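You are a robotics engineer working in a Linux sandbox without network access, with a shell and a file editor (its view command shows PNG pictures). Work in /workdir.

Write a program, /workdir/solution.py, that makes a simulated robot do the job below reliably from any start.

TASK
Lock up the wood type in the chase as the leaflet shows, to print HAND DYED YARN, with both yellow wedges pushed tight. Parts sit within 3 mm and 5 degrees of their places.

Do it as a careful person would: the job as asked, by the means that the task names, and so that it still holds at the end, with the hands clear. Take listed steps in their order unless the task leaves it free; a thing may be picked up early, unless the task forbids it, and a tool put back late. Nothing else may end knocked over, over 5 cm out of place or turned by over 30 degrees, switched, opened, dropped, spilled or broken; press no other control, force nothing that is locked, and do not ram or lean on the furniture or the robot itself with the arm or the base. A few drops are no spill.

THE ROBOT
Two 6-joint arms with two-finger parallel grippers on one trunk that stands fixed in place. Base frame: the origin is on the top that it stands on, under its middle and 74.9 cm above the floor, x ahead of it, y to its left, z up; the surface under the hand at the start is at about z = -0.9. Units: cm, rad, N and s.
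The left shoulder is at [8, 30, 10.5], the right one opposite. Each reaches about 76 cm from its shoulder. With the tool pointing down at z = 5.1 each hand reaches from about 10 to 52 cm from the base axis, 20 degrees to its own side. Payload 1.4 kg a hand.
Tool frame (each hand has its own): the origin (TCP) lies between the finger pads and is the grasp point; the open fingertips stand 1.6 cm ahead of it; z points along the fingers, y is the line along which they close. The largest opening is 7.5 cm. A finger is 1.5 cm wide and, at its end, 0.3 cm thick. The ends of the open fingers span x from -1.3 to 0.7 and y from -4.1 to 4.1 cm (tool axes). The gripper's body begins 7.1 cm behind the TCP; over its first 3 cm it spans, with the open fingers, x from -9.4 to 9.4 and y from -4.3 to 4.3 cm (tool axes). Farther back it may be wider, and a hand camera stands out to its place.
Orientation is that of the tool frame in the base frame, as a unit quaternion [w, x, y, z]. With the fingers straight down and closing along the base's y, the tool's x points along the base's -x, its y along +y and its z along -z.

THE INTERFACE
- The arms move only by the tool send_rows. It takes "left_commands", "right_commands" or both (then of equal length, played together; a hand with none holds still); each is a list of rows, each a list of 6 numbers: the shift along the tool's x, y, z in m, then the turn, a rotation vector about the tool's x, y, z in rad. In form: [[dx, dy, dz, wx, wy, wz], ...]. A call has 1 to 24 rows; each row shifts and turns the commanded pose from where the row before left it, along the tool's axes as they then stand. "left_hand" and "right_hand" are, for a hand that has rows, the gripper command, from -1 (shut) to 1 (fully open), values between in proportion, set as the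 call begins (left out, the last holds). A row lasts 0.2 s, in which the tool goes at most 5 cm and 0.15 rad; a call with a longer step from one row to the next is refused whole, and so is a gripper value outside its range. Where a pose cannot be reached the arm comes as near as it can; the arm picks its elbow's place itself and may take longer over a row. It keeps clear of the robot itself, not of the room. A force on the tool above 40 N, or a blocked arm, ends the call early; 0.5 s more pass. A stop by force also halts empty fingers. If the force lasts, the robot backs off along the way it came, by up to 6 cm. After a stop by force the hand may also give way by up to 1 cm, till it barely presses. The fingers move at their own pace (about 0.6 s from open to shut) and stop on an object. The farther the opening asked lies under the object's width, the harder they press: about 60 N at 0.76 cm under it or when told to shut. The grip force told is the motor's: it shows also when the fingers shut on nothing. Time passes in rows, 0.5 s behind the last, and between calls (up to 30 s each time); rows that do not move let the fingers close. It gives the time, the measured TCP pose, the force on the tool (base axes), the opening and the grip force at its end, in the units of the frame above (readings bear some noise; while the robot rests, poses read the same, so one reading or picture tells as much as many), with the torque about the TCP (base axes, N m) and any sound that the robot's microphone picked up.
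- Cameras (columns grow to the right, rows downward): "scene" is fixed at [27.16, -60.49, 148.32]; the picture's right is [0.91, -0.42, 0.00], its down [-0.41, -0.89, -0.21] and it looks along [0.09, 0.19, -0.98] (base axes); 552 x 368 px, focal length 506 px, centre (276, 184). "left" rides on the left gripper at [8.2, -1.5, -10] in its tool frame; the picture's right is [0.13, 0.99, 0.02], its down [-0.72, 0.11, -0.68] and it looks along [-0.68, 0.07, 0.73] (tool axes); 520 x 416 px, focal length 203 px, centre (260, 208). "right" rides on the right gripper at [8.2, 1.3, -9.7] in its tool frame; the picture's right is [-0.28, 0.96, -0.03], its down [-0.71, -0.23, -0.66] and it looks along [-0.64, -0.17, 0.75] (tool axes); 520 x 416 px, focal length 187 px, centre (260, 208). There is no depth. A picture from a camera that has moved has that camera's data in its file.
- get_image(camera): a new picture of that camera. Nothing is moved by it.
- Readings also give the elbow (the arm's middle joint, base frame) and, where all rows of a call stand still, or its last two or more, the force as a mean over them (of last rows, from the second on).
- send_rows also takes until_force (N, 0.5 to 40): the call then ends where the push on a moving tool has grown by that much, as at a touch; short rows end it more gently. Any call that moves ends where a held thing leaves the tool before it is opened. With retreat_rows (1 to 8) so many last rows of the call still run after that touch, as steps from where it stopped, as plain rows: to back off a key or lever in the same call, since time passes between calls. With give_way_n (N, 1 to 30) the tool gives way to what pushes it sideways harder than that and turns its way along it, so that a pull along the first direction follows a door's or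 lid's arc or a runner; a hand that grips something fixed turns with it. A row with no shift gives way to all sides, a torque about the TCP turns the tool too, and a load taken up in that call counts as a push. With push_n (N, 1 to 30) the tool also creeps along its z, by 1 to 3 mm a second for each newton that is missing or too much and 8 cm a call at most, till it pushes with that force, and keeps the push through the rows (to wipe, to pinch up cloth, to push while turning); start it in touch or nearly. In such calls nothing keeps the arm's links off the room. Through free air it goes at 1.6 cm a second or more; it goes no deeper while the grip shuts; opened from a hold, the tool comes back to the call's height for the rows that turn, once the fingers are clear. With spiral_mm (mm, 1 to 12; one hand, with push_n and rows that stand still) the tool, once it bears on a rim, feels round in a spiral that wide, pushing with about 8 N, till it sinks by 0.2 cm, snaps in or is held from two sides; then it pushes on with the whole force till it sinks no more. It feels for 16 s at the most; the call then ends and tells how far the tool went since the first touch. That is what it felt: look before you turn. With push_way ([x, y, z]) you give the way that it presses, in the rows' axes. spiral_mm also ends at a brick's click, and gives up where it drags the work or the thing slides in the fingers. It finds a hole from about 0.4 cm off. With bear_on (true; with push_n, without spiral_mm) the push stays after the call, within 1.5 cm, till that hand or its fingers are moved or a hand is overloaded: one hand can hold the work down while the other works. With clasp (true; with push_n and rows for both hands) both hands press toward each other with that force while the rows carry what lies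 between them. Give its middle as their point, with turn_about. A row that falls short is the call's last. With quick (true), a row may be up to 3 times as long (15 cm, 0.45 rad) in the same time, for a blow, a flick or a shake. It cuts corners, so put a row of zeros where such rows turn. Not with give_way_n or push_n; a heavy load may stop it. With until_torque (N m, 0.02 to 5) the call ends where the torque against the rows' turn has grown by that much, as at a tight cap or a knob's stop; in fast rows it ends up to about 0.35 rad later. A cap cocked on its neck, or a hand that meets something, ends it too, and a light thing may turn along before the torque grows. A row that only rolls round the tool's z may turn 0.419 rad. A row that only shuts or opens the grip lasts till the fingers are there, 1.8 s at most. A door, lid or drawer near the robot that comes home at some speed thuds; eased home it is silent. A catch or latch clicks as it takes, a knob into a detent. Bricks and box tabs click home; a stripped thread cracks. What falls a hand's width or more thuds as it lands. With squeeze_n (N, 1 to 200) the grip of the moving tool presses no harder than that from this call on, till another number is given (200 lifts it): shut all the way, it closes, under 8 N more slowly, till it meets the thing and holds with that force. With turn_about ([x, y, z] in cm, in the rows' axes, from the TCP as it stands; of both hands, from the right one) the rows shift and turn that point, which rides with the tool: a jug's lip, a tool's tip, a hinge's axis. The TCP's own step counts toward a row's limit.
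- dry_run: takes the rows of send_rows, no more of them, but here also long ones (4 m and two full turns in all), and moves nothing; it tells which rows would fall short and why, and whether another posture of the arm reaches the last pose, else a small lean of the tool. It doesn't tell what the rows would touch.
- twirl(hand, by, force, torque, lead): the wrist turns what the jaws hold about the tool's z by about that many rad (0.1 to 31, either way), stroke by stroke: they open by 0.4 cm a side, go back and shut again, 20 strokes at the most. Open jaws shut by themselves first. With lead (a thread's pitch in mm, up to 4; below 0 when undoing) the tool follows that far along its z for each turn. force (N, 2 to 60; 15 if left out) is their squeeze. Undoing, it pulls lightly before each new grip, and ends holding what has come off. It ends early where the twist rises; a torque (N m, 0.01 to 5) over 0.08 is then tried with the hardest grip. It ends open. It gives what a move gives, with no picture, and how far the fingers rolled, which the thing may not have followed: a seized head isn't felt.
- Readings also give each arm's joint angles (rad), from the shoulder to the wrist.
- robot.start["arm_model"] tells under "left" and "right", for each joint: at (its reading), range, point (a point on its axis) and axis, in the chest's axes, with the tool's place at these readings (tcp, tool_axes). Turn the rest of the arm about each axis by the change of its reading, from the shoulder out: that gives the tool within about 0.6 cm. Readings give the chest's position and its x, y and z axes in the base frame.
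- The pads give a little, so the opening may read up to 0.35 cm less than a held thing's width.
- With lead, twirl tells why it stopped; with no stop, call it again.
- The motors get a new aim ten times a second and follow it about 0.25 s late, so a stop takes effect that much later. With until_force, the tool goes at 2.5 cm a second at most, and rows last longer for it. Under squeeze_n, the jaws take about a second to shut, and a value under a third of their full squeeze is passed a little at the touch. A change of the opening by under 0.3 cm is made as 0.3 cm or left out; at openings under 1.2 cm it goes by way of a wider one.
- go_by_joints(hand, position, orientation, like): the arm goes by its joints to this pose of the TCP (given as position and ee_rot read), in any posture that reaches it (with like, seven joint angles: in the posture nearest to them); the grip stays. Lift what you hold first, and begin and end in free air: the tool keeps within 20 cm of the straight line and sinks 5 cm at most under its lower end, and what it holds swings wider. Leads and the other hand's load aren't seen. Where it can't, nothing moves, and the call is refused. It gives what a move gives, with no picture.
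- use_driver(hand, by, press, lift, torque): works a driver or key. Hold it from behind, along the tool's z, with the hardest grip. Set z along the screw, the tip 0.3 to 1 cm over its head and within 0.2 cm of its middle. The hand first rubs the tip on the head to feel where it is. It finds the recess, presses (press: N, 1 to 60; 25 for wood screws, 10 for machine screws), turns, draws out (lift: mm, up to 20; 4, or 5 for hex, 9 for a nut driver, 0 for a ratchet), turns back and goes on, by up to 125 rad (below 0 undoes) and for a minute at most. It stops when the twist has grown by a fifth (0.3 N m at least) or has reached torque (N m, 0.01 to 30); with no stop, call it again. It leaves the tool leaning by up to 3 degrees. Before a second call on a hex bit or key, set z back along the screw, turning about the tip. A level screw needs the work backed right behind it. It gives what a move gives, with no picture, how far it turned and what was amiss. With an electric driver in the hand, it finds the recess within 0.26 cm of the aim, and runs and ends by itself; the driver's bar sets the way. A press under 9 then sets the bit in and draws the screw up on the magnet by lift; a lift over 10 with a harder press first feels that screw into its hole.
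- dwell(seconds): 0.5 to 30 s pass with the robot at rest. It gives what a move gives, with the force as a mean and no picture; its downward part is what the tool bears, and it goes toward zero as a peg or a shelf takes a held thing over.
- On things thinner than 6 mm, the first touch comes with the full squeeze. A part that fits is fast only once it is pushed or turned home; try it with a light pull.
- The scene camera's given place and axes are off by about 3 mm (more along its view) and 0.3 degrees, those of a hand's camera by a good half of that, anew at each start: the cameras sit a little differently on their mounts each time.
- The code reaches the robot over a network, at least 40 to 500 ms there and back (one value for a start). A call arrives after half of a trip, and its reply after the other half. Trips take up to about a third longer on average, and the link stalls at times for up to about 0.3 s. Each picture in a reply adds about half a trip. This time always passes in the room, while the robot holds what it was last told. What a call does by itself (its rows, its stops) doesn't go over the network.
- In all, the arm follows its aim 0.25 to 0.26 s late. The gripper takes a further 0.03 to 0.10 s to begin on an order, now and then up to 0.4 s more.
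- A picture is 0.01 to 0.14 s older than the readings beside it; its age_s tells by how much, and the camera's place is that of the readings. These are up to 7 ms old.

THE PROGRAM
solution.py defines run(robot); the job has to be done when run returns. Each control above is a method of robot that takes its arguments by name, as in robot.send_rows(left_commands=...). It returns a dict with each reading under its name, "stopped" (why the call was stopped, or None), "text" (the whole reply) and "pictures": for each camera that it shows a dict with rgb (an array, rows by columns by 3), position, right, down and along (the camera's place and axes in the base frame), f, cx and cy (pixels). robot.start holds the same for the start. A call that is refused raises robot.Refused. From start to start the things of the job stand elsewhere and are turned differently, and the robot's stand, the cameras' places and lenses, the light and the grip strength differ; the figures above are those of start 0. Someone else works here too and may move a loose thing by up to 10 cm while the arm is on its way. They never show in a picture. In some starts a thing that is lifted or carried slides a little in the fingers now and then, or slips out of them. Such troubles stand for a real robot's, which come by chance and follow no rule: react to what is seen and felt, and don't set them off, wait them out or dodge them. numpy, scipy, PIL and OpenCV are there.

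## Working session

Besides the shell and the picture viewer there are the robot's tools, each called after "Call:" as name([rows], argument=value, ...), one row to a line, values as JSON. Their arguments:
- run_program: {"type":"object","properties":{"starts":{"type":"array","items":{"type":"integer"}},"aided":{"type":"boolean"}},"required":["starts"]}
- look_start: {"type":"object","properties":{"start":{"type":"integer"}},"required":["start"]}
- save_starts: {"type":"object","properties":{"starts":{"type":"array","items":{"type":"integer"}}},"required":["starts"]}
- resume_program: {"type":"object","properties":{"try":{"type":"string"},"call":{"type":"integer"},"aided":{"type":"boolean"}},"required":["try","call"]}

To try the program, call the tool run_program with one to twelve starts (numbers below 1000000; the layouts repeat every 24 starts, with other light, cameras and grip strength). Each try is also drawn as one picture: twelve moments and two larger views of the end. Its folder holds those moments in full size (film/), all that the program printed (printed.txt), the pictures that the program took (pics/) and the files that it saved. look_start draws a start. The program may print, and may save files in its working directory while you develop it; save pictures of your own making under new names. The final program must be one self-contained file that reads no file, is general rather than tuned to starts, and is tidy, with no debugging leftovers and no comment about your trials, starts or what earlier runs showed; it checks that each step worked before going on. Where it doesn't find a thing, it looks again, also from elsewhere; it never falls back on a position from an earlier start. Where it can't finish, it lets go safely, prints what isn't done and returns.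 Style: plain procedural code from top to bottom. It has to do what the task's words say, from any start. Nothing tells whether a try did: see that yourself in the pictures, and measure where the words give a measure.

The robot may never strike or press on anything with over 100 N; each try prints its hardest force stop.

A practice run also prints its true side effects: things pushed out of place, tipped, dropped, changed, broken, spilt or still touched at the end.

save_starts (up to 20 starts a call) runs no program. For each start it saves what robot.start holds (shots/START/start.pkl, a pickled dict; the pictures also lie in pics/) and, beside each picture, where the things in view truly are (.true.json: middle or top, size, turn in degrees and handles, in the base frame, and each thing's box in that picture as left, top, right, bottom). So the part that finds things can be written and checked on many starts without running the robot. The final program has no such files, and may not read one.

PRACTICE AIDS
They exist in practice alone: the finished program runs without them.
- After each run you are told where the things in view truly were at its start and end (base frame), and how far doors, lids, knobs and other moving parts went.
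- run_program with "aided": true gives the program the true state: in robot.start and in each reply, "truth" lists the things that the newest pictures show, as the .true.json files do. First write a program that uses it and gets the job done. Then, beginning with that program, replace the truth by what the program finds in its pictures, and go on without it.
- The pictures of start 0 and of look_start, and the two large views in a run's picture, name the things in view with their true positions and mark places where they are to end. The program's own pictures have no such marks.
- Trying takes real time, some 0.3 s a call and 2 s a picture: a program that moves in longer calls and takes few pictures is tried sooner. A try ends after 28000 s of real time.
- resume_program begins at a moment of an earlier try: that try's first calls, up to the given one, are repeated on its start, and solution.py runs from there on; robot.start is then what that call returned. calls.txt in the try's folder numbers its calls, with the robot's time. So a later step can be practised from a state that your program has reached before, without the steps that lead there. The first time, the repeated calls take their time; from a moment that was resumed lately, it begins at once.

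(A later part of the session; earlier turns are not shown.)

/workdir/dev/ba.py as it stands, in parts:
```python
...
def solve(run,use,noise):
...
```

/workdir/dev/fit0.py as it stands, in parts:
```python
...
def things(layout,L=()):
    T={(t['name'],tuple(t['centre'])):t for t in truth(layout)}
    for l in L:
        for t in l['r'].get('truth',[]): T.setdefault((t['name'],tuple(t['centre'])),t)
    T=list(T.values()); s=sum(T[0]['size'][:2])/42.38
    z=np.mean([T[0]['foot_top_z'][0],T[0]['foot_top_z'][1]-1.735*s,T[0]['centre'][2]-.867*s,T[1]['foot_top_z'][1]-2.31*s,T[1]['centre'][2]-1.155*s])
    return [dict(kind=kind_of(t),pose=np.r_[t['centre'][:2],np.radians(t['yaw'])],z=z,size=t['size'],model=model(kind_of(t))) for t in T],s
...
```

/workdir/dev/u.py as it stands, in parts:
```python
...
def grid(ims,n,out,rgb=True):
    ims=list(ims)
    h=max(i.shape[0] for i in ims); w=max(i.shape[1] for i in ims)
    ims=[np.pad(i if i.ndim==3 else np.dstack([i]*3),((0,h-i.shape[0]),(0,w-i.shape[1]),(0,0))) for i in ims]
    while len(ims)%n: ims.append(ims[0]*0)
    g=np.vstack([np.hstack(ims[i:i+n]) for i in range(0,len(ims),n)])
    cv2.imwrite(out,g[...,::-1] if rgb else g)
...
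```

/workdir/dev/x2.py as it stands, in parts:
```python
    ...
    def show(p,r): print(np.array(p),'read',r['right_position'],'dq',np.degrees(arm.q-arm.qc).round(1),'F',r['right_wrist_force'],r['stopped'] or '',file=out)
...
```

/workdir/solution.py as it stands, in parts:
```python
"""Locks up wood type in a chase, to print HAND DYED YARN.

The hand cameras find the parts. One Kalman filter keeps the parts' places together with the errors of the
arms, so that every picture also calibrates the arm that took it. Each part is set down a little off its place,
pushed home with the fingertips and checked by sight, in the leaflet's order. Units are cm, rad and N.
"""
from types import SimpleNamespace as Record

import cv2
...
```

View /workdir/v/a.png

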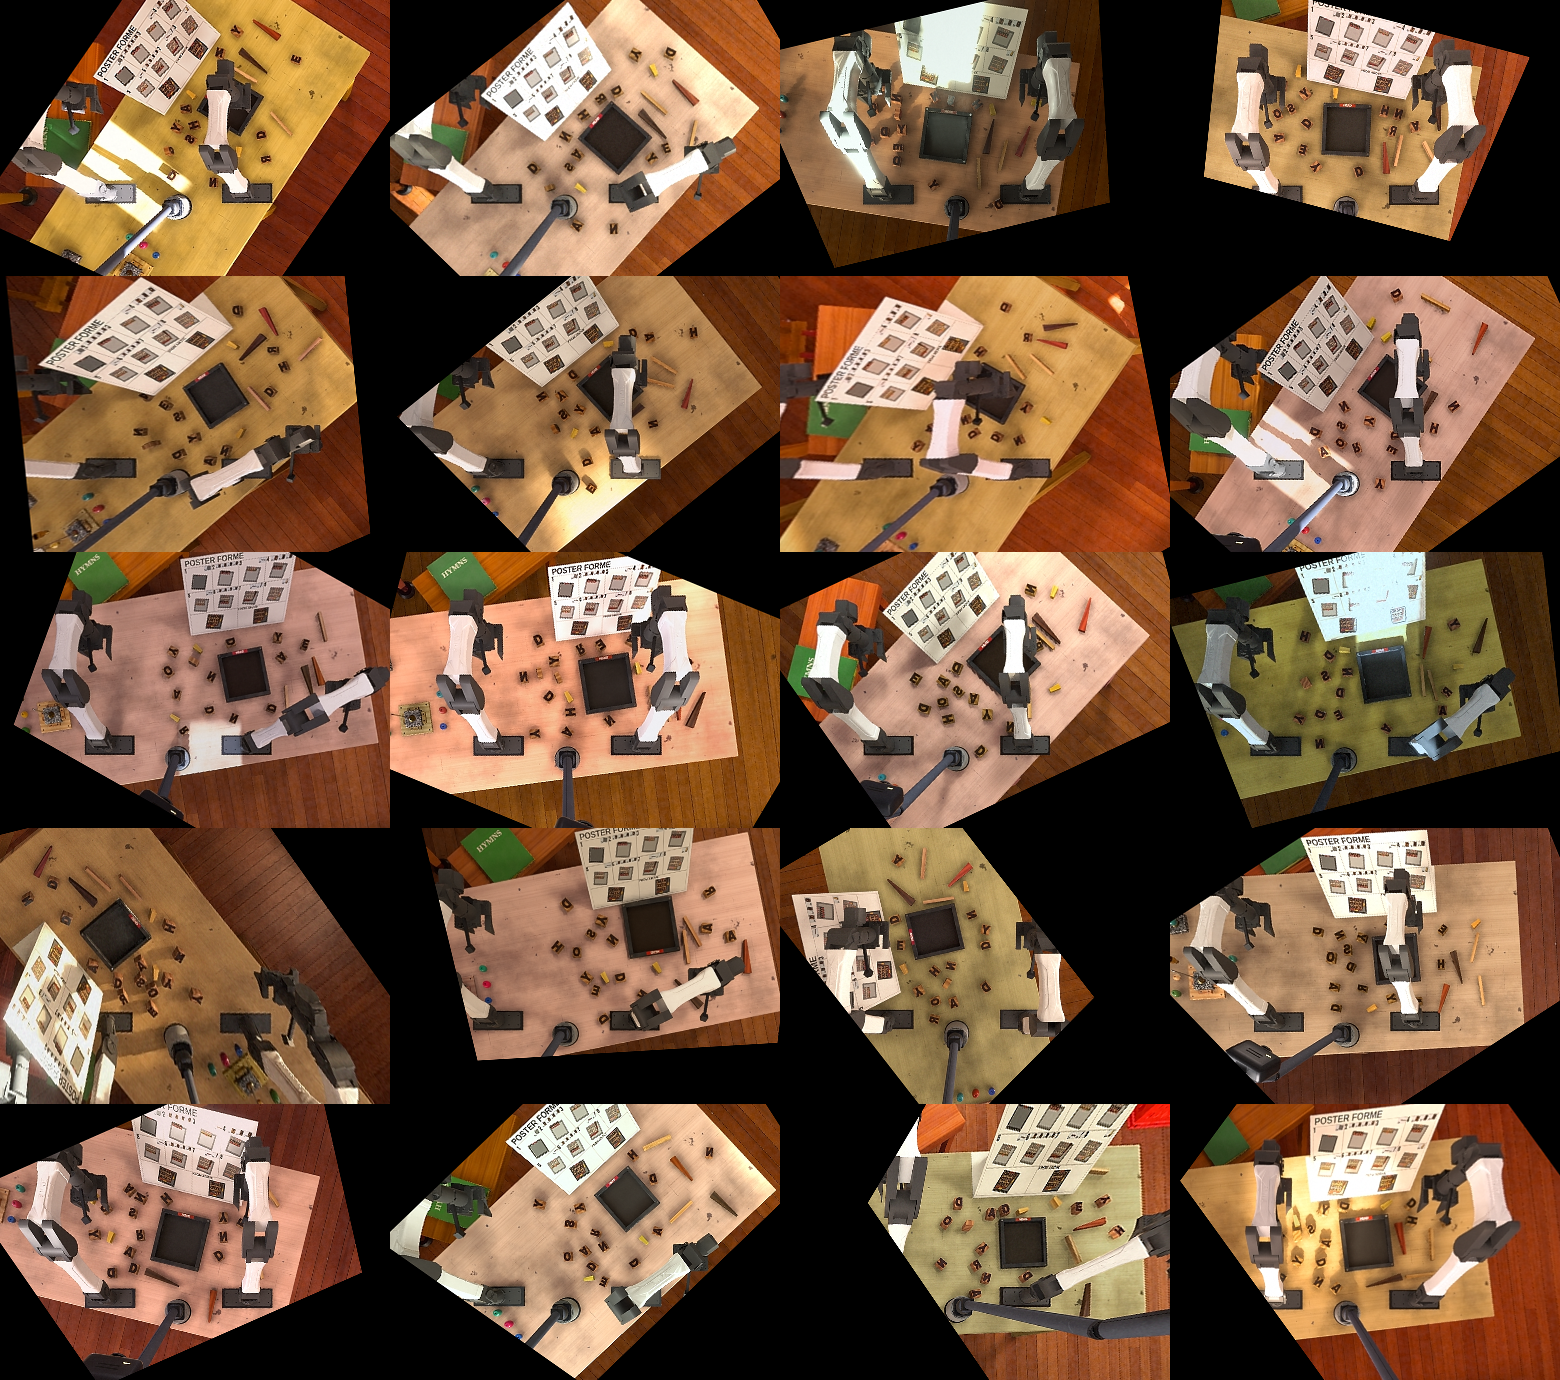

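```bash
cd /workdir && cat > src/p1_geometry.py <<'E'
"""Locks up wood type in a chase, to print HAND DYED YARN.

The hand cameras find the parts. One Kalman filter keeps the parts' places together with the errors of the
arms, so that every picture also calibrates the arm that took it. Each part is set down a little off its place,
pushed home with the fingertips and checked by sight, in the leaflet's order.

Units are cm, rad and N. A frame is a 4 x 4 matrix, a spot is (x, y, yaw).
"""
from types import SimpleNamespace as Record

import cv2
import numpy as np
from scipy.spatial.transform import Rotation

job = Record()


class Trouble(Exception):
    """A step has not worked."""


# ---------------------------------------------------------------- geometry

def shift(x, y=0.0, z=0.0):
    x, y, z = np.broadcast_arrays(x, y, z)
    frame = np.zeros(x.shape + (4, 4)) + np.eye(4)
    frame[..., 0, 3], frame[..., 1, 3], frame[..., 2, 3] = x, y, z
    return frame


def spin(axis, angle):
    """Turns about x, y or z (axis 0, 1 or 2)."""
    i, j = (axis + 1) % 3, (axis + 2) % 3
    frame = np.zeros(np.shape(angle) + (4, 4)) + np.eye(4)
    frame[..., i, i] = frame[..., j, j] = np.cos(angle)
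    frame[..., j, i] = np.sin(angle)
    frame[..., i, j] = -frame[..., j, i]
    return frame


def scaled(factor):
    frame = np.multiply.outer(factor, np.eye(4))
    frame[..., 3, 3] = 1
    return frame


def nudged(v):
    """The frame given by x, y, yaw, z and two tilts."""
    return shift(v[..., 0], v[..., 1], v[..., 3]) @ spin(2, v[..., 2]) @ spin(0, v[..., 4]) @ spin(1, v[..., 5])


def at_spot(spot):
    spot = np.asarray(spot, float)
    return shift(spot[..., 0], spot[..., 1]) @ spin(2, spot[..., 2])


def spot_of(frame):
    return np.stack([frame[..., 0, 3], frame[..., 1, 3], np.arctan2(frame[..., 1, 0], frame[..., 0, 0])], -1)


def inverse(frame):
    return np.linalg.inv(frame)


def apply(frame, points):
    return points @ np.swapaxes(frame[..., :3, :3], -1, -2) + frame[..., None, :3, 3]


def wrap(angle, period=2 * np.pi):
    return (angle + period / 2) % period - period / 2


def length(vectors):
    return np.linalg.norm(vectors, axis=-1)


def unit(vectors):
    return vectors / (length(vectors)[..., None] + 1e-9)


def lattice(*axes):
    return np.stack(np.meshgrid(*axes, indexing="ij"), -1).reshape(-1, len(axes)).astype(float)


def spread(reach, step):
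    count = int(np.ceil(reach / step))
    return np.arange(-count, count + 1) * step


def rectangle(width, height):
    return np.array([[-1, -1], [1, -1], [1, 1], [-1, 1]]) * [width / 2, height / 2]


def outward(outline):
    """The normals of the sides of an anticlockwise outline."""
    return unit(np.roll(outline, -1, 0) - outline)[:, ::-1] * [1, -1]


def prism(outline, low, high):
    """A convex solid as its planes (a, b, c, d); a x + b y + c z + d is the distance outside."""
    normals = outward(outline)
    sides = np.c_[normals, np.zeros(len(outline)), -(normals * outline).sum(1)]
    return np.vstack([sides, [0, 0, 1, -high], [0, 0, -1, low]])


def distance_to(planes, points):
    beyond = points @ planes[:, :3].T + planes[:, 3]
    return length(np.maximum(beyond, 0)) + np.minimum(beyond.max(-1), 0)
E
cat > src/p2_parts.py <<'E'


# ---------------------------------------------------------------- the parts, at nominal size

LETTER_WIDTH = dict(A=3.56, D=3.37, E=2.97, H=3.315, N=3.215, R=2.92, Y=3.77, S=2.95, O=3.55)
LETTER_LENGTH, LETTER_TOP, STICK_TOP, WALL_TOP, FLOOR = 4.19, 2.31, 1.78, 1.75, 0.3
STRIP_WIDTH = 1.256
OUTSIDE, INSIDE = np.array([20.40, 21.98]), np.array([17.04, 18.62])
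HALF_TAPER = np.arctan(1 / 12)
LEAFLET_WIDTH, LEAFLET_HEIGHT, LEAFLET_LEAN = 42.0, 29.7, 0.54

# The mirrored glyphs as seen from above: x, y pairs in 0.1 mm, first the outline, then the hole.
GLYPHS = dict(
    A=[[-159, -197, -68, -197, -56, -146, 56, -146, 68, -197, 159, -197, 53, 197, -53, 197],
       [-29, -57, 29, -57, 0, 75]],
    D=[[154, 197, 154, -197, -16, -197, -82, -174, -130, -119, -154, -40, -154, 40, -130, 119, -82, 174, -16, 197],
       [47, 100, 47, -100, -12, -95, -40, -57, -47, 0, -40, 57, -12, 95]],
    E=[[-134, 197, 134, 197, 134, -197, -134, -197, -134, -103, 35, -103, 35, -44, -104, -44, -104, 48, 35, 48,
        35, 105, -134, 105]],
    H=[[-151, 197, -50, 197, -50, 51, 50, 51, 50, 197, 151, 197, 151, -197, 50, -197, 50, -51, -50, -51, -50, -197,
        -151, -197]],
    N=[[-146, 197, -60, 197, -60, 16, 61, 197, 146, 197, 146, -197, 60, -197, 60, -16, -61, -197, -146, -197]],
    R=[[132, 197, 132, -197, 47, -197, 47, -62, 20, -62, -38, -197, -132, -197, -69, -34, -112, 14, -127, 76,
        -114, 140, -78, 181, -29, 197], [-31, 101, 42, 101, 42, 37, -31, 37]],
    Y=[[-169, 197, -64, 197, 0, 82, 64, 197, 169, 197, 51, -35, 51, -197, -51, -197, -51, -35]],
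    S=[[-133, 61, -125, 123, -82, 173, -7, 197, 66, 184, 117, 139, 133, 72, 115, 8, 61, -37, -13, -62, -35, -98,
        28, -117, 47, -62, 127, -59, 118, -133, 73, -179, -5, -197, -79, -173, -123, -116, -127, -35, -89, 23,
        38, 82, 39, 108, -13, 112, -48, 64]],
    O=[[163, 0, 141, 99, 82, 171, 0, 197, -82, 171, -141, 99, -163, 0, -141, -99, -82, -171, 0, -197, 82, -171,
        141, -99], [58, 0, 41, 69, 0, 98, -41, 69, -58, 0, -41, -69, 0, -98, 41, -69]])


def edge_points(outline, step, z_facing, z_away, dark, hole=False):
    """Points along an outline that show as an edge. A row holds x, y, the outward normal, the edge's height
    where that side faces the camera and where it faces away (NaN: unseen), and whether the inside is darker."""
    outline = np.array(outline, float).reshape(-1, 2)
    if (cv2.contourArea(outline.astype(np.float32), True) < 0) != hole:
        outline = outline[::-1]
    rows = []
    for a, b, normal in zip(outline, np.roll(outline, -1, 0), outward(outline)):
        count = max(1, round(length(b - a) / step), min(4, round(length(b - a) / 0.4)))
        rows += [[*(a + (b - a) * t), *normal, z_facing, z_away, dark] for t in (np.arange(count) + 0.7) / (count + 0.4)]
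    return np.array(rows)


def block_shape(outline, top, period=2 * np.pi):
    outline = np.array(outline, float)
    step = 0.8 if outline.max() > 4 else 0.4
    edges = np.vstack([edge_points(outline, step, 0, top, 0), edge_points(outline, 2 * step, top, np.nan, 0)])
    return Record(outline=outline, top=top, period=period, edges=edges, solids=[prism(outline, 0, top)])


def letter_shape(letter):
    shape = block_shape(rectangle(LETTER_WIDTH[letter], LETTER_LENGTH), LETTER_TOP,
                        np.pi if letter in "HNO" else 2 * np.pi)
    shape.edges = np.vstack([edge_points(np.array(line) / 100, 0.35, 2.15, LETTER_TOP, 1, hole=i > 0)
                             for i, line in enumerate(GLYPHS[letter])])
    return shape


def chase_shape():
    shape = block_shape(rectangle(*OUTSIDE), WALL_TOP)
    label = edge_points(rectangle(6.8, 1.26) + [0, 10.15], 0.4, 1.85, 1.85, 1, hole=True)
    shape.edges = np.vstack([edge_points(shape.outline, 0.6, 0.15, WALL_TOP, 1), label])
    wall, middle = (OUTSIDE - INSIDE) / 2, (OUTSIDE + INSIDE) / 4
    shape.solids = [prism(shape.outline, 0, FLOOR)]
    for side in (1, -1):
        shape.solids += [prism(rectangle(wall[0], OUTSIDE[1]) + [side * middle[0], 0], 0, WALL_TOP),
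                         prism(rectangle(OUTSIDE[0], wall[1]) + [0, side * middle[1]], 0, WALL_TOP)]
    return shape


SHAPES = {letter: letter_shape(letter) for letter in GLYPHS}
SHAPES["chase"] = chase_shape()
SHAPES["strip"] = block_shape(rectangle(13.41, STRIP_WIDTH), STICK_TOP, np.pi)
SHAPES["dark taper"] = block_shape([[-7.475, -1.553], [7.475, -1.553], [7.475, -0.94], [-7.475, 1.553]], STICK_TOP)
SHAPES["red taper"] = block_shape([[-6.68, -1.475], [6.68, 0.752], [6.68, 1.475], [-6.68, 1.475]], STICK_TOP)
SHAPES["wedge"] = block_shape([[-2.15, -1.04], [2.15, -0.68], [2.15, 0.68], [-2.15, 1.04]], 2.08)
SHAPES["block on its face"] = block_shape(rectangle(3.3, LETTER_LENGTH), LETTER_TOP, np.pi)
SHAPES["block on its side"] = block_shape(rectangle(2.2, LETTER_LENGTH), 3.3, np.pi)
SHAPES["block on its end"] = block_shape(rectangle(3.3, 2.2), LETTER_LENGTH, np.pi)
E
cat > src/p3_state.py <<'E'


# ---------------------------------------------------------------- the arms' kinematics

DOWN = spin(1, np.pi)
FLANGE = DOWN @ shift(4.4, 0, 16.63)


def links(arm, q):
    """The frames of upper arm, forearm, wrist and tool at the joint angles q."""
    upper = arm.base @ spin(2, q[..., 0]) @ shift(2) @ spin(1, q[..., 1])
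    fore = upper @ shift(0, 0, 26.4) @ spin(1, q[..., 2] - np.pi / 2)
    wrist = fore @ shift(24.5, 0, 6) @ spin(1, q[..., 3] - np.pi / 2) @ shift(0, 0, -7.4)
    return upper, fore, wrist, wrist @ spin(0, q[..., 4]) @ spin(2, q[..., 5]) @ FLANGE


def solve_joints(arm, tool):
    """The joint angles for tool frames; NaN beyond reach."""
    pivot = inverse(arm.base) @ tool @ inverse(FLANGE)
    yaw = np.arctan2(pivot[..., 1, 3], pivot[..., 0, 3])
    m = spin(2, -yaw) @ pivot
    pitch = np.arctan2(m[..., 0, 2], m[..., 2, 2])
    out, up = m[..., 0, 3] - 2 + 7.4 * np.sin(pitch), m[..., 2, 3] + 7.4 * np.cos(pitch)
    span, a, b = np.hypot(out, up), 26.4, np.hypot(24.5, 6)
    with np.errstate(invalid="ignore"):
        shoulder = np.arctan2(out, up) - np.arccos((a * a + span * span - b * b) / (2 * a * span))
        elbow = np.pi - np.arccos((a * a + b * b - span * span) / (2 * a * b)) + np.arctan2(6, 24.5)
    return np.stack([yaw, shoulder, elbow, pitch - shoulder - elbow + np.pi,
                     -np.arcsin(np.clip(m[..., 1, 2], -1, 1)), np.arctan2(m[..., 1, 0], m[..., 1, 1])], -1)


# ---------------------------------------------------------------- what is known: the filter's state

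LEVEL, SIZE = 0, 1
WOBBLE = np.radians([0.12, 0.18, 0.18, 0.3, 0.2, 0.2])


def new_states(values, doubts):
    first = len(job.x)
    job.x = np.append(job.x, values)
    job.cov = np.pad(job.cov, (0, len(values)))
    slot = np.arange(first, len(job.x))
    job.cov[slot, slot] = np.square(doubts)
    return slot


def new_errors(doubts):
    return new_states(np.zeros(len(doubts)), doubts)


def joint_readings(arm, reply):
    q = reply[arm.name + "_joint angles"]
    return np.array([-arm.side * q[0], q[1], q[3], q[4], arm.side * (q[5] - np.pi / 2), arm.side * q[6]])


def given_frame(picture):
    frame = shift(*picture["position"])
    frame[:3, :3] = np.transpose([picture["right"], picture["down"], picture["along"]])
    return frame


def new_arm(name, side, start):
    arm = Record(name=name, side=side, base=shift(6, 30 * side, 10.48), held=None, bias=np.zeros(6))
    arm.q = arm.aim = joint_readings(arm, start)
    arm.gap = start[name + "_finger_gap"]
    arm.mount = inverse(links(arm, arm.q)[3]) @ given_frame(start["pictures"][name])
    arm.offset = new_errors(np.radians([0.5, 0.6, 0.6, 2.5, 2, 2]))
    arm.sag = new_errors(np.radians([0.1, 0.4, 0.6, 0.5, 0.4, 0.1]))
    arm.wobble = new_errors(WOBBLE)
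    arm.stand = new_errors([0.7, 0.7, 0, 0.4, 0.01, 0.01])
    arm.bracket = new_errors([0.22, 0.22, 0.005, 0.25, 0.005, 0.005])
    return arm


def joint_errors(arm, q, x):
    fore = np.sin(q[..., 1] + q[..., 2] - 0.24) - 1
    load = np.stack([q[..., 0], np.sin(q[..., 1]) - 0.5 + fore, fore, np.sin(q[..., 1:4].sum(-1)), q[..., 4],
                     q[..., 5]], -1)
    return x[..., arm.offset] + x[..., arm.wobble] + x[..., arm.sag] * load


def stand_error(arm, x):
    return arm.base @ nudged(x[..., arm.stand]) @ inverse(arm.base)


def true_links(arm, q, x):
    stand = stand_error(arm, x)
    return [stand @ frame for frame in links(arm, q + joint_errors(arm, q, x))]


def tool_frame(arm, x=None):
    return true_links(arm, arm.q, job.x if x is None else x)[3]


def joints_for(arm, tool):
    """The joint readings at which the tool truly has the given frames."""
    q = solve_joints(arm, inverse(stand_error(arm, job.x)) @ tool)
    return q - joint_errors(arm, q, job.x)


def new_thing(kind, spot, doubt):
    """A thing's states are x, y, yaw, its height over the table and two tilts."""
    thing = Record(kind=kind, shape=SHAPES[kind], holder=None, grip=None, score=0.0, misses=0, seen=-1, place=None)
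    thing.slot = new_states([*spot, 0, 0, 0], [doubt, doubt, 0.15, 0, 0, 0])
    job.things.append(thing)
    return thing


def reset_doubt(thing, doubts):
    job.cov[thing.slot] = job.cov[:, thing.slot] = 0
    job.cov[thing.slot, thing.slot] = np.square(doubts)


def loosen(thing, distance, angle):
    job.cov[thing.slot[:3], thing.slot[:3]] += np.square([distance, distance, angle])


def forget(thing):
    reset_doubt(thing, np.zeros(6))
    job.things = [other for other in job.things if other is not thing]


def thing_frame(thing, x=None):
    x = job.x if x is None else x
    frame = shift(0, 0, x[..., LEVEL]) @ nudged(x[..., thing.slot])
    return frame if thing.holder is None else tool_frame(thing.holder, x) @ thing.grip @ frame


def shape_frame(thing, x=None):
    """Like thing_frame, but from nominal to true size."""
    return thing_frame(thing, x) @ scaled((job.x if x is None else x)[..., SIZE])


def table_frame():
    return shift(0, 0, job.x[LEVEL]) @ scaled(job.x[SIZE])


def solids_of(thing):
    return np.array(thing.shape.solids) @ inverse(shape_frame(thing)) * job.x[SIZE]
E
cat > src/p4_sight.py <<'E'


# ---------------------------------------------------------------- pictures

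GRAIN = 5  # pixels per cm of a picture that is flattened onto a level plane


def camera_frame(view, x=None):
    x = job.x if x is None else x
    if view.arm is None:
        return view.given @ nudged(x[..., job.scene_bracket])
    return tool_frame(view.arm, x) @ view.arm.mount @ nudged(x[..., view.arm.bracket])


def pixels(view, to_camera, points):
    ahead = apply(to_camera, points)
    return view.centre + view.f * ahead[..., :2] / np.maximum(ahead[..., 2:], 0.01)


def sample(image, uv):
    flat = np.clip(uv.reshape(-1, 2), -9, 9999).astype(np.float32)
    rows = np.pad(flat, ((0, -len(flat) % 1024), (0, 0))).reshape(-1, 1024, 2)
    values = cv2.remap(image, rows, None, cv2.INTER_LINEAR).reshape(-1, image.shape[2])
    return values[:len(flat)].reshape(uv.shape[:-1] + (image.shape[2],))


def gripper_mask(view, size):
    """1 where a hand's picture is free of its own gripper."""
    free = np.ones(size, np.uint8)
    tip = [[0.5, 0, 1.7], [-0.6, 0, 1.7], [0.5, 0.3, 1.7], [0.9, 0, -5.6], [0.9, 2.6, -5.6], [-5, 0, -5.6]]
    root = [[-2.6, 0, -1.6], [-9.6, 0, -5.6], [0.9, 0, -5.6], [0.9, 2.6, -5.6], [0.9, 2.6, -7.2], [-9.6, 2.6, -7.2]]
    pieces = [lattice([-9.6, 0.3], [-5, 5], [-6.6, -9])]
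    pieces += [(np.array(piece) + [0, view.arm.gap / 2, 0]) * [1, side, 1] for piece in (tip, root) for side in (1, -1)]
    to_camera = inverse(view.arm.mount @ nudged(job.x[view.arm.bracket]))
    for piece in pieces:
        corners = np.clip(pixels(view, to_camera, piece), -9999, 9999).astype(np.int32)
        cv2.fillConvexPoly(free, cv2.convexHull(corners), 0)
    return cv2.erode(free, np.ones((7, 7)))


def new_view(picture, arm):
    """A picture made ready: the logarithms of its colours and, as a fourth channel, where it shows the room."""
    view = Record(arm=arm, given=given_frame(picture), f=picture["f"], rgb=picture["rgb"],
                  centre=np.array([picture["cx"], picture["cy"]]) - 0.5)
    colours = np.log(cv2.GaussianBlur(view.rgb.astype(np.float32) / 255, (0, 0), 0.7) + np.float32(0.12))
    free = np.ones(colours.shape[:2]) if arm is None else gripper_mask(view, colours.shape[:2])
    view.image = np.dstack([colours, free]).astype(np.float32)
    return view


def flatten(view, frame, top, reach):
    """The view as from straight above, on the plane at height top of a frame, and the edges in it. The field's
    channels are the direction of rising brightness, and the direction of any colour change as a doubled angle."""
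    half = np.ceil(np.broadcast_to(reach, 2) * GRAIN).astype(int)
    to_camera = inverse(camera_frame(view)) @ frame
    lens = np.array([[view.f, 0, view.centre[0]], [0, view.f, view.centre[1]], [0, 0, 1]])
    plane = to_camera @ shift(*(-half / GRAIN), top) @ scaled(0.5 / GRAIN)
    image = cv2.pyrDown(cv2.warpPerspective(view.image, lens @ plane[:3, [0, 1, 3]], tuple(4 * half + 1),
                                            flags=cv2.INTER_LINEAR | cv2.WARP_INVERSE_MAP))
    rows, columns = np.ogrid[:image.shape[0], :image.shape[1]]
    ahead = 2 * plane[2, 0] * columns + 2 * plane[2, 1] * rows + plane[2, 3] > 1
    free = cv2.erode(((image[..., 3] > 0.995) & ahead).astype(np.float32), np.ones((3, 3)))
    dx, dy = (cv2.Scharr(image[..., :3], -1, *order, scale=1 / 32) for order in ((1, 0), (0, 1)))
    rise = np.dstack([dx @ BRIGHTNESS, dy @ BRIGHTNESS])
    xx, xy, yy = (np.einsum("ijk,ijk->ij", a @ CONTRAST, b) for a, b in ((dx, dx), (dx, dy), (dy, dy)))
    field = np.dstack([rise / np.hypot(length(rise), 0.05)[..., None],
                       np.dstack([xx - yy, 2 * xy]) / (xx + yy + 0.035 ** 2)[..., None]]) * free[..., None]
    return Record(image=image, field=field, free=free[..., None], half=half, top=top, frame=frame,
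                  eye=inverse(to_camera)[:3, 3])


BRIGHTNESS = np.float32([0.7, 0.3, 0])
CONTRAST = np.float32(2 * np.eye(3) - 2 / 3 + 1 / 9)  # weighs changes of hue above changes of light


def edges_seen(shape, eye):
    """The edge points that can show to an eye in the shape's frame; NaN heights for those that cannot."""
    edges = shape.edges
    facing = ((eye[..., None, :2] - edges[:, :2]) * edges[:, 2:4]).sum(-1) > 0
    return np.where(facing, edges[:, 4], edges[:, 5])


def match_scores(flat, shape, spots, shown=True):
    """How well the shape's edges agree with the picture at each spot, from -1 to 1, and the share in view."""
    edges = shape.edges
    turn, origin = np.exp(1j * spots[:, 2:]), spots[:, :1] + 1j * spots[:, 1:2]
    normals, eye = turn * (edges[:, 2] + 1j * edges[:, 3]), complex(*flat.eye[:2])
    rays = origin + turn * (edges[:, 0] + 1j * edges[:, 1]) - eye
    heights = np.where((rays * normals.conj()).real < 0, edges[:, 4], edges[:, 5])
    exists = ~np.isnan(heights)
    onto = eye + rays * (flat.eye[2] - flat.top) / (flat.eye[2] - np.nan_to_num(heights))
    uv = np.stack([onto.real, onto.imag], -1) * GRAIN + flat.half
    field, doubled = sample(flat.field, uv), normals ** 2
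    agree = np.where(edges[:, 6] > 0, field[..., 0] * normals.real + field[..., 1] * normals.imag,
                     field[..., 2] * doubled.real + field[..., 3] * doubled.imag)
    weight = exists * shown / exists.sum(1, keepdims=True)
    share = (weight * sample(flat.free, uv)[..., 0]).sum(1)
    return (weight * agree).sum(1) / (0.85 * share + 0.15), share


def best_match(flat, shape, spots, shown=True):
    """The best of the spots, refined: spot, score and share in view."""
    step = np.array([0.2, 0.2, 0.25 / length(shape.outline).max()])
    for shrink in (1, 0.7, 0.5, 0.3, 0):
        scores, shares = match_scores(flat, shape, spots, shown)
        best = scores.argmax()
        found = spots[best], scores[best], shares[best]
        spots = spots[best] + lattice(*[[-1, 0, 1]] * 3) * step * shrink
    return found


def spots_around(shape, spot, distance, angle):
    return spot + lattice(spread(distance, 0.33), spread(distance, 0.33), spread(angle, 0.45 / length(shape.outline).max()))


def unhidden(view, points, thing=None):
    """Which points are seen past the other things."""
    planes = np.concatenate([job.fixtures] + [solids_of(other) for other in job.things if other is not thing])
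    start = planes[..., :3] @ points.T + planes[..., 3:] + 0.05
    rate = planes[..., :3] @ (camera_frame(view)[:3, 3] - points).T + 1e-9
    enter = np.where(rate < 0, -start / rate, 0.004).max(1)
    leave = np.where(rate > 0, -start / rate, 1).min(1)
    return ~(enter < leave).any(0)
E
cat > dev/h.py <<'E'
import os; os.environ['OMP_NUM_THREADS']='1'; os.environ['OPENBLAS_NUM_THREADS']='1'
import glob,pickle,time,sys,json
sys.path.insert(0,'/workdir/dev')
from u import grid,truth
for _f in sorted(glob.glob('/workdir/src/p*.py')): exec(compile(open(_f).read(),_f,'exec'))
np.set_printoptions(precision=2,suppress=True,linewidth=170)
def kind_of(t): return t['name'][7].upper() if 'letter' in t['name'] else dict(i='chase',f='strip',d='dark taper',r='red taper',w='wedge')[t['name'][0]]
YAW0={}
def true_things(layout,L=()):
    T={}
    for t in [t for l in L for t in l['r'].get('truth',[])]+[t for s in range(layout%24,60,24) for c in('scene','left','right') for t in json.load(open(f'/workdir/shots/{s}/pics/000_{c}.true.json'))['things']]:
        if not any(k[0]==t['name'] and np.hypot(k[1]-t['centre'][0],k[2]-t['centre'][1])<.5 for k in T): T[(t['name'],*t['centre'][:2])]=t
    T=list(T.values()); c=[t for t in T if 'chase' in t['name']][0]; s=sum(c['size'][:2])/42.38
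    z=np.mean([[t['foot_top_z'][0],t['foot_top_z'][1]-SHAPES[kind_of(t)].top*s,t['centre'][2]-SHAPES[kind_of(t)].top*s/2] for t in T])
    return [(kind_of(t),np.r_[t['centre'][:2],np.radians(t['yaw']+YAW0.get(kind_of(t),0))]) for t in T],s,z
def fake(start):
    job.x=np.zeros(0); job.cov=np.zeros((0,0)); job.things=[]; new_states([-.4,1],[.6,.05])
    job.arms=[new_arm('left',1,start),new_arm('right',-1,start)]; job.scene_bracket=new_errors([.3,.3,.005,.5,.005,.005]); job.fixtures=np.zeros((0,6,4))
RUNS=[('008_start24',24),('008_start5',5),('008_start17',17),('005_start13',13),('004_start3',3)]
def rgbof(flat): return np.clip((np.exp(flat.image[...,:3])-.12)*255*flat.image[...,3:],0,255).astype(np.uint8)
E
cat > dev/t1.py <<'E'
exec(open('dev/h.py').read())
ims=[];S={}
for run,lay in RUNS[:3]:
    L=[l for l in pickle.load(open(f'runs/{run}/log.pkl','rb')) if l.get('cam')=='right']; T,s,z=true_things(lay,L)
    fake(pickle.load(open(f'shots/{lay}/start.pkl','rb'))); job.x[:2]=z,s; arm=job.arms[1]
    F=pickle.load(open('dev/fits.pkl','rb'))[run]
    for k,sp in T: new_thing(k,sp,.1)
    for f in F:
        l=L[f['i']]; arm.q=joint_readings(arm,l['last']); view=new_view(l['r']['pictures']['right'],arm)
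        view.arm=None; view.given=shift(*f['view']['p']); view.given[:3,:3]=f['view']['R'].T
        for t in job.things:
            flat=flatten(view,shape_frame(t),t.shape.top,length(t.shape.outline).max()+3)
            res=view.f*(flat.eye[2]-2)/length(flat.eye)**2
            if res<2.5 or match_scores(flat,t.shape,np.zeros((1,3)))[1][0]<.9: continue
            r=[best_match(flat,t.shape,spots_around(t.shape,[0,0,a],.7,.05)) for a in ([0] if len(t.kind)==1 else np.arange(4)*np.pi/2)]
            S.setdefault((run,t.kind),[]).append([x[1] for x in r])
            if len(t.kind)>1 and t.kind!='chase' and res>4 and len(S[run,t.kind])%5==1:
                flat=flatten(view,shape_frame(t),t.shape.top,10)
                ims+=[np.vstack([rgbof(flat),np.dstack([np.clip(length(flat.field[...,2:])*255,0,255).astype(np.uint8)]*3)])]
for k in S: print(k,len(S[k]),np.median(S[k],0),np.percentile(np.max(S[k],1),[5,25,75]))
grid([cv2.resize(i,None,fx=1.6,fy=1.6) for i in ims[:30]],10,'v/a.png')
E
time python dev/t1.py
```

```text
('008_start24', 'D') 14 [0.93] [0.78 0.9  0.95]
('008_start24', 'N') 9 [0.82] [0.71 0.77 0.85]
('008_start24', 'R') 4 [0.9] [0.86 0.88 0.91]
('008_start24', 'A') 18 [0.77] [0.72 0.73 0.83]
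('008_start24', 'strip') 13 [ 0.75 -0.17  0.75 -0.17] [0.64 0.7  0.84]
('008_start24', 'wedge') 5 [0.75 0.3  0.66 0.23] [0.66 0.7  0.77]
('008_start24', 'dark taper') 3 [ 0.65 -0.1   0.85 -0.04] [0.85 0.85 0.88]
('008_start24', 'H') 9 [0.92] [0.87 0.91 0.94]
('008_start24', 'Y') 10 [0.92] [0.89 0.91 0.93]
('008_start24', 'E') 1 [0.92] [0.92 0.92 0.92]
('008_start24', 'chase') 1 [0.92 0.56 0.81 0.59] [0.92 0.92 0.92]
('008_start5', 'chase') 2 [0.71 0.49 0.61 0.48] [0.7  0.71 0.72]
('008_start5', 'D') 18 [0.89] [0.79 0.86 0.92]
('008_start5', 'Y') 15 [0.86] [0.72 0.82 0.88]
('008_start5', 'R') 6 [0.8] [0.63 0.71 0.87]
('008_start5', 'A') 15 [0.73] [0.55 0.63 0.78]
('008_start5', 'N') 8 [0.81] [0.67 0.8  0.84]
('008_start5', 'dark taper') 5 [ 0.62 -0.1   0.71 -0.07] [0.65 0.74 0.84]
('008_start5', 'strip') 7 [ 0.67 -0.11  0.67 -0.11] [0.62 0.65 0.75]
('008_start5', 'H') 5 [0.87] [0.82 0.83 0.88]
('008_start5', 'E') 2 [0.59] [0.56 0.57 0.61]
('008_start5', 'red taper') 1 [ 0.89 -0.2   0.68 -0.15] [0.89 0.89 0.89]
('008_start17', 'A') 13 [0.83] [0.76 0.81 0.84]
('008_start17', 'R') 11 [0.91] [0.82 0.88 0.91]
('008_start17', 'Y') 11 [0.92] [0.88 0.9  0.93]
('008_start17', 'E') 2 [0.85] [0.82 0.84 0.87]
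('008_start17', 'D') 22 [0.94] [0.92 0.93 0.95]
('008_start17', 'H') 7 [0.91] [0.9  0.91 0.92]
('008_start17', 'N') 8 [0.87] [0.74 0.82 0.88]
('008_start17', 'strip') 4 [ 0.65 -0.16  0.65 -0.16] [0.52 0.53 0.77]
real	0m3.041s
user	0m2.934s
sys	0m0.415s
```

View /workdir/v/a.png

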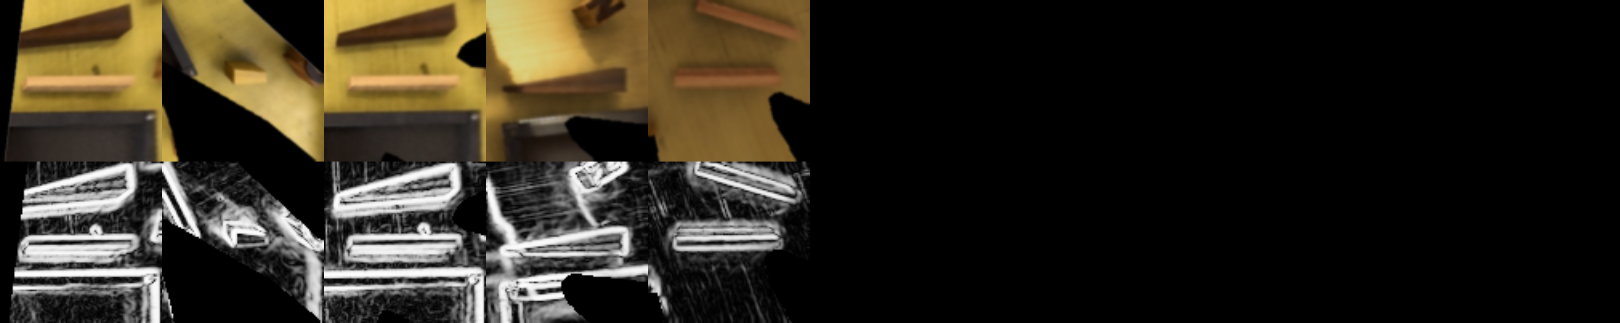

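```bash
cd /workdir && python - <<'E'
s=open('src/p4_sight.py').read()
s=s.replace('''    field = np.dstack([rise / np.hypot(length(rise), 0.05)[..., None],
                       np.dstack([xx - yy, 2 * xy]) / (xx + yy + 0.035 ** 2)[..., None]]) * free[..., None]
''','''    steep, strong = (0.5 * (e + cv2.dilate(e, np.ones((3, 3))))[..., None] for e in (length(rise) ** 2, xx + yy))
    field = np.dstack([rise / np.sqrt(steep + 0.04 ** 2), np.dstack([xx - yy, 2 * xy]) / (strong + 0.025 ** 2)])
    field *= free[..., None]
''')
s=s.replace('''BRIGHTNESS = np.float32([0.7, 0.3, 0])
CONTRAST = np.float32(2 * np.eye(3) - 2 / 3 + 1 / 9)  # weighs changes of hue above changes of light


''','').replace('''onto a level plane
''','''onto a level plane
BRIGHTNESS = np.float32([0.7, 0.3, 0])
CONTRAST = np.float32(2 * np.eye(3) - 2 / 3 + 1 / 9)  # weighs changes of hue above changes of light
''')
a=s.index('def edges_seen'); b=s.index('def match_scores')
s=s[:a]+s[b:]
open('src/p4_sight.py','w').write(s)
E
cat > src/p5_track.py <<'E'


# ---------------------------------------------------------------- following known things

def sharpness(view, frame):
    """Pixels per cm on a level face at the frame's origin, in the direction in which they are fewest."""
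    eye = (inverse(frame) @ camera_frame(view))[:3, 3] - [0, 0, 2]
    return view.f * eye[2] / (eye @ eye)


def edges_in_view(view, thing, frame):
    """A thing's edge points in its own frame, and which of them exist and are not hidden by other things."""
    edges, eye = thing.shape.edges, (inverse(frame) @ camera_frame(view))[:2, 3]
    heights = np.where(((eye - edges[:, :2]) * edges[:, 2:4]).sum(1) > 0, edges[:, 4], edges[:, 5])
    points = np.c_[edges[:, :2], np.nan_to_num(heights)]
    return points, ~np.isnan(heights) & unhidden(view, apply(frame, points), thing)


def measure_edges(view, thing, frame, reach):
    """Seeks each edge of a thing across its direction: the points, where they show, the normals and the weights."""
    points, shown = edges_in_view(view, thing, frame)
    points, edges = points[shown], thing.shape.edges[shown]
    if len(points) < 5:
        return None
    to_camera, normals = inverse(camera_frame(view)) @ frame, np.c_[edges[:, 2:4], np.zeros(len(edges))]
    uv = pixels(view, to_camera, points)
    along = pixels(view, to_camera, points + np.cross([0, 0, 1], normals) * (0.25 - 0.17 * edges[:, 6:])) - uv
    across = unit(along)[:, ::-1] * [1, -1]
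    grain = ((pixels(view, to_camera, points + 0.01 * normals) - uv) * across).sum(1) * 100
    across, grain = across * np.sign(grain)[:, None], abs(grain)
    steps = spread(13, 0.5)
    cuts = np.mean([sample(view.image, (uv + k * along)[:, None] + across[:, None] * steps[:, None])
                    for k in (-1, -0.5, 0, 0.5, 1)], 0)
    change = np.gradient(np.exp(0.5 * cuts[..., :3]), axis=1)
    slope = np.where(edges[:, 6:] > 0, change @ BRIGHTNESS, np.sqrt(abs((change @ CONTRAST * change).sum(-1))))
    near = steps / np.clip(reach * grain, 1.5, 12)[:, None]
    peak = (slope >= np.roll(slope, 1, 1)) & (slope > np.roll(slope, -1, 1)) & (abs(near) <= 1) & (slope > 0.003)
    rows, best = np.arange(len(uv)), (peak * slope * np.exp(-near ** 2)).argmax(1)
    before, at, after = (slope[rows, (best + k) % len(steps)] for k in (-1, 0, 1))
    offset = steps[best] + 0.25 * (before - after) / np.minimum(before - 2 * at + after, -1e-9)
    good = peak[rows, best] & (grain > 2) & ((cuts[..., 3] > 0.99) | (abs(near) > 1.3)).all(1)
    if good.sum() < 8:
        return None
    weights = min(1, (20 if thing.kind == "chase" else 7) / good.sum()) / (0.3 + (grain * (0.09 - 0.04 * edges[:, 6])) ** 2)
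    return points[good], (uv + across * offset[:, None])[good], across[good], weights[good]


def trial_states():
    """The states that are in doubt, and the estimate followed by a small change of each of them."""
    open_ = np.flatnonzero(np.diag(job.cov) > 0)
    return open_, np.vstack([job.x, job.x + 1e-5 * np.eye(len(job.x))[open_]])


def least_score(kind):
    return 0.5 if kind in GLYPHS else 0.36


def follow(view, thing, open_, trials):
    """The frame in which a known thing shows in a view, or None."""
    frame = shape_frame(thing)
    grain = sharpness(view, frame)
    if grain < (1.5 if thing.kind == "chase" else 3.2):
        return None
    points, shown = edges_in_view(view, thing, frame)
    to_camera = inverse(camera_frame(view, trials)) @ shape_frame(thing, trials)
    if (shown * sample(view.image, pixels(view, to_camera[0], points))[:, 3]).mean() < 0.15:
        return None
    eye = inverse(to_camera[0])[:3, 3]
    rays = apply(inverse(to_camera[0]), to_camera[:, :3, 3]) - eye
    drift = (eye - rays * eye[2] / rays[:, 2:])[1:, :2] / 1e-5
    doubt = np.sqrt(np.trace(drift.T @ job.cov[np.ix_(open_, open_)] @ drift))
    turn_doubt = np.sqrt(job.cov[thing.slot[2], thing.slot[2]]) + 0.015 * doubt
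    distance, angle = min(0.3 + 2 * doubt, 4), min(0.03 + 2 * turn_doubt, 0.6)
    flat = flatten(view, frame, thing.shape.top, abs(thing.shape.outline).max(0) + distance + 5)
    for extra in (0, 1):
        spot, score, share = best_match(flat, thing.shape, spots_around(thing.shape, 0, distance + extra, angle + 0.2 * extra), shown)
        if score > least_score(thing.kind) + 0.1 * extra or share < 0.6:
            break
    else:
        thing.misses += grain > 5 and share > 0.75
        return None
    if score < least_score(thing.kind) + 0.2 * extra * (share < 0.6) or share < (0.2 if thing.kind == "chase" else 0.4):
        return None
    if length(spot[:2]) > 0.3 + 3 * doubt or abs(spot[2]) > 0.07 + 3 * turn_doubt:
        if share < 0.7:
            return None
        loosen(thing, length(spot[:2]), abs(spot[2]))
    thing.score, thing.misses, thing.seen = score, 0, job.looks
    return frame @ at_spot(spot)


def correct(view, matches):
    """The filter's update from things with the frames in which they show."""
    open_, trials = trial_states()
    prior, cov = job.x[open_], job.cov[np.ix_(open_, open_)]
    from_room = inverse(camera_frame(view, trials))
    varied = [from_room @ shape_frame(thing, trials) for thing, _ in matches]
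    gain = cov
    for round_, reach in enumerate((0.3, 0.25, 0.2)):
        sets, slopes = [], []
        for (thing, frame), to_camera in zip(matches, varied):
            wide = 1 + (thing.kind == "chase") * (2 - round_) * 25 * np.sqrt(cov[SIZE, SIZE])
            found = measure_edges(view, thing, shape_frame(thing) if round_ else frame, reach * wide)
            if found:
                across = (pixels(view, to_camera, found[0]) * found[2]).sum(-1)
                slopes.append((across[1:] - across[0]).T / 1e-5)
                sets.append((thing, *found))
        if not sets:
            break
        slopes, weights = np.vstack(slopes), np.concatenate([found[4] for found in sets])
        for step in range(4):
            from_room = inverse(camera_frame(view))
            misfit = np.concatenate([((pixels(view, from_room @ shape_frame(thing), points) - uv) * across).sum(1)
                                     for thing, points, uv, across, _ in sets])
            usual = 1e3 if round_ == step == 0 else max(1, 2 * np.median(abs(misfit)))
            weighed = slopes.T * weights / (1 + (misfit / usual) ** 2)
            gain = np.linalg.solve(np.eye(len(cov)) + cov @ (weighed @ slopes), cov)
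            job.x[open_] = prior + gain @ (weighed @ (slopes @ (job.x[open_] - prior) - misfit))
        view.misfit = np.median(abs(misfit))
    job.cov[np.ix_(open_, open_)] = (gain + gain.T) / 2


def take_in(view):
    """Finds the known things in a view and learns from them."""
    job.looks += 1
    for thing in job.things:
        loosen(thing, 0.012, 0.012 / length(thing.shape.outline).max())
    open_, trials = trial_states()
    matches = [(thing, follow(view, thing, open_, trials)) for thing in job.things]
    correct(view, [(thing, frame) for thing, frame in matches if frame is not None])


def note_joints(arm, q):
    """Takes new joint readings; the errors that belong to one posture fade with the way gone."""
    keep = np.exp(-(length(q - arm.q) / 0.8) ** 0.7)
    job.x[arm.wobble] *= keep
    job.cov[arm.wobble] *= keep
    job.cov[:, arm.wobble] *= keep
    job.cov[arm.wobble, arm.wobble] += (1 - keep ** 2) * WOBBLE ** 2
    arm.q = q
E
sed -i "s/^YAW0={}/YAW0={'dark taper':180}/; s/job.fixtures=np.zeros((0,6,4))/job.fixtures=np.zeros((0,6,4)); job.looks=0/" dev/h.py
cat > dev/t2.py <<'E'
exec(open('dev/h.py').read())
rng=np.random.default_rng(0)
for run,lay in RUNS[:4]:
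    L=[l for l in pickle.load(open(f'runs/{run}/log.pkl','rb')) if l.get('cam')=='right']; T,s,z=true_things(lay,L)
    fake(pickle.load(open(f'shots/{lay}/start.pkl','rb'))); arm=job.arms[1]; job.x[1]=s+.02; job.cov[1,1]=.025**2
    for k,sp in T: new_thing(k,sp+rng.normal(size=3)*[.5,.5,.04],.7)
    t0=time.time(); o=[]
    for l in L:
        note_joints(arm,joint_readings(arm,l['last'])); view=new_view(l['r']['pictures']['right'],arm); view.misfit=0
        a=tool_frame(arm); take_in(view); b=tool_frame(arm)
        o.append('%d:%.2f/%.2f'%(sum(t.seen==job.looks for t in job.things),view.misfit,length((a-b)[:3,3])))
    print(run,'t %.2f'%((time.time()-t0)/len(L)),*o[:24])
    print(job.x[:2],z,s,np.degrees(job.x[arm.offset]),np.degrees(job.x[arm.sag]),job.x[arm.stand],job.x[arm.bracket])
    E=np.array([job.x[t.slot[:3]]-sp for t,(k,sp) in zip(job.things,T) if t.seen>0]); print(len(E),E.mean(0)*[1,1,57],E.std(0)*[1,1,57],[(t.kind,t.misses) for t in job.things if t.misses])
E
python dev/t2.py
```

```text
008_start24 t 0.09 6:0.21/0.30 3:0.24/0.57 3:0.26/0.23 3:0.22/0.24 3:0.16/0.20 3:0.36/0.21 4:0.23/0.09 5:0.29/0.10 5:0.22/0.09 0:0.00/0.00 2:0.16/0.10 3:0.30/0.13 4:0.33/0.07 5:0.31/0.12 2:0.25/0.16 4:0.27/0.11 1:0.30/0.03 4:0.27/0.12 3:0.20/0.08 3:0.17/0.09 5:0.35/0.09 5:0.22/0.14 3:0.40/0.09 4:0.27/0.20
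[-0.57  0.99] -0.8851019436142136 0.9981123171307219 [ 0.12  0.64 -0.13 -2.35  0.53  0.36] [-0.06  0.37  0.    0.29 -0.63 -0.04] [-1.05 -0.13  0.    0.08 -0.   -0.02] [-0.06  0.12 -0.   -0.22 -0.   -0.  ]
15 [0.02 0.06 0.25] [0.06 0.09 0.4 ] []
008_start5 t 0.08 6:0.46/0.28 6:0.58/0.66 5:0.41/0.31 3:0.45/0.24 3:0.56/0.51 5:0.48/0.51 5:0.46/0.32 3:0.38/0.42 4:0.49/0.11 3:0.52/0.57 2:0.39/0.05 4:0.37/0.04 2:0.74/0.14 2:0.36/0.16 3:0.28/0.17 1:0.45/0.22 3:0.44/0.34 2:0.67/0.20 2:0.27/0.17 2:0.39/0.15 3:0.47/0.07 4:0.38/0.24 5:0.53/0.13 1:0.20/0.19
[-1.11  0.98] -0.7700950318777817 0.9815950920245399 [-0.02  0.74  0.52 -2.44  1.07  0.58] [ 0.07 -0.23  0.09  0.41 -0.26  0.1 ] [-0.86 -0.13  0.    0.32 -0.01 -0.01] [-0.03 -0.19  0.   -0.29 -0.    0.  ]
17 [-0.21  0.07  0.04] [0.21 0.15 0.66] []
008_start17 t 0.08 4:0.41/0.63 7:0.31/0.46 2:0.49/1.04 0:0.00/0.00 3:0.46/0.33 2:0.45/0.32 4:0.51/0.35 2:0.33/0.20 1:0.29/0.12 1:0.30/0.29 2:0.34/0.17 5:0.33/0.15 2:0.35/0.13 3:0.39/0.40 4:0.40/0.35 5:0.46/0.08 4:0.62/0.27 1:0.39/0.10 4:0.46/0.11 3:0.55/0.20 4:0.33/0.18 5:0.50/0.26 3:0.32/0.25 5:0.37/0.24
[-0.45  1.  ] -0.8102404337737927 0.9650778669183576 [ 0.31 -0.16 -1.11  0.95 -1.2   2.5 ] [ 0.02 -0.28  0.02  0.32 -0.58 -0.07] [-0.26  0.14  0.    0.02  0.01 -0.01] [ 0.01 -0.05 -0.   -0.39  0.   -0.  ]
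16 [-0.06  0.06 -0.11] [0.28 0.3  0.6 ] []
005_start13 t 0.07 2:0.27/0.54 1:0.15/0.17 3:0.29/0.62 3:0.30/0.47 4:0.20/0.15 5:0.44/0.41 4:0.30/0.19 4:0.39/0.09 2:0.28/0.30 3:0.26/0.31 3:0.30/0.14 1:0.11/0.13 3:0.38/0.27 4:0.56/0.17 3:0.61/0.08 2:0.39/0.44 5:0.43/0.13 3:0.46/0.05 5:0.57/0.27 4:0.44/0.07 3:0.41/0.13 2:0.46/0.05 1:0.50/0.12 2:0.52/0.09
[-0.6   1.07] -0.5146971350479788 1.0783388390750355 [ 0.07  0.2   0.63 -3.27 -0.62  1.  ] [ 0.06  0.55  0.02  0.03  0.   -0.05] [-1.06 -0.    0.    0.09  0.01 -0.01] [-0.04 -0.03  0.   -0.09 -0.    0.  ]
14 [ 0.13 -0.06 -0.36] [0.11 0.15 0.34] []
```

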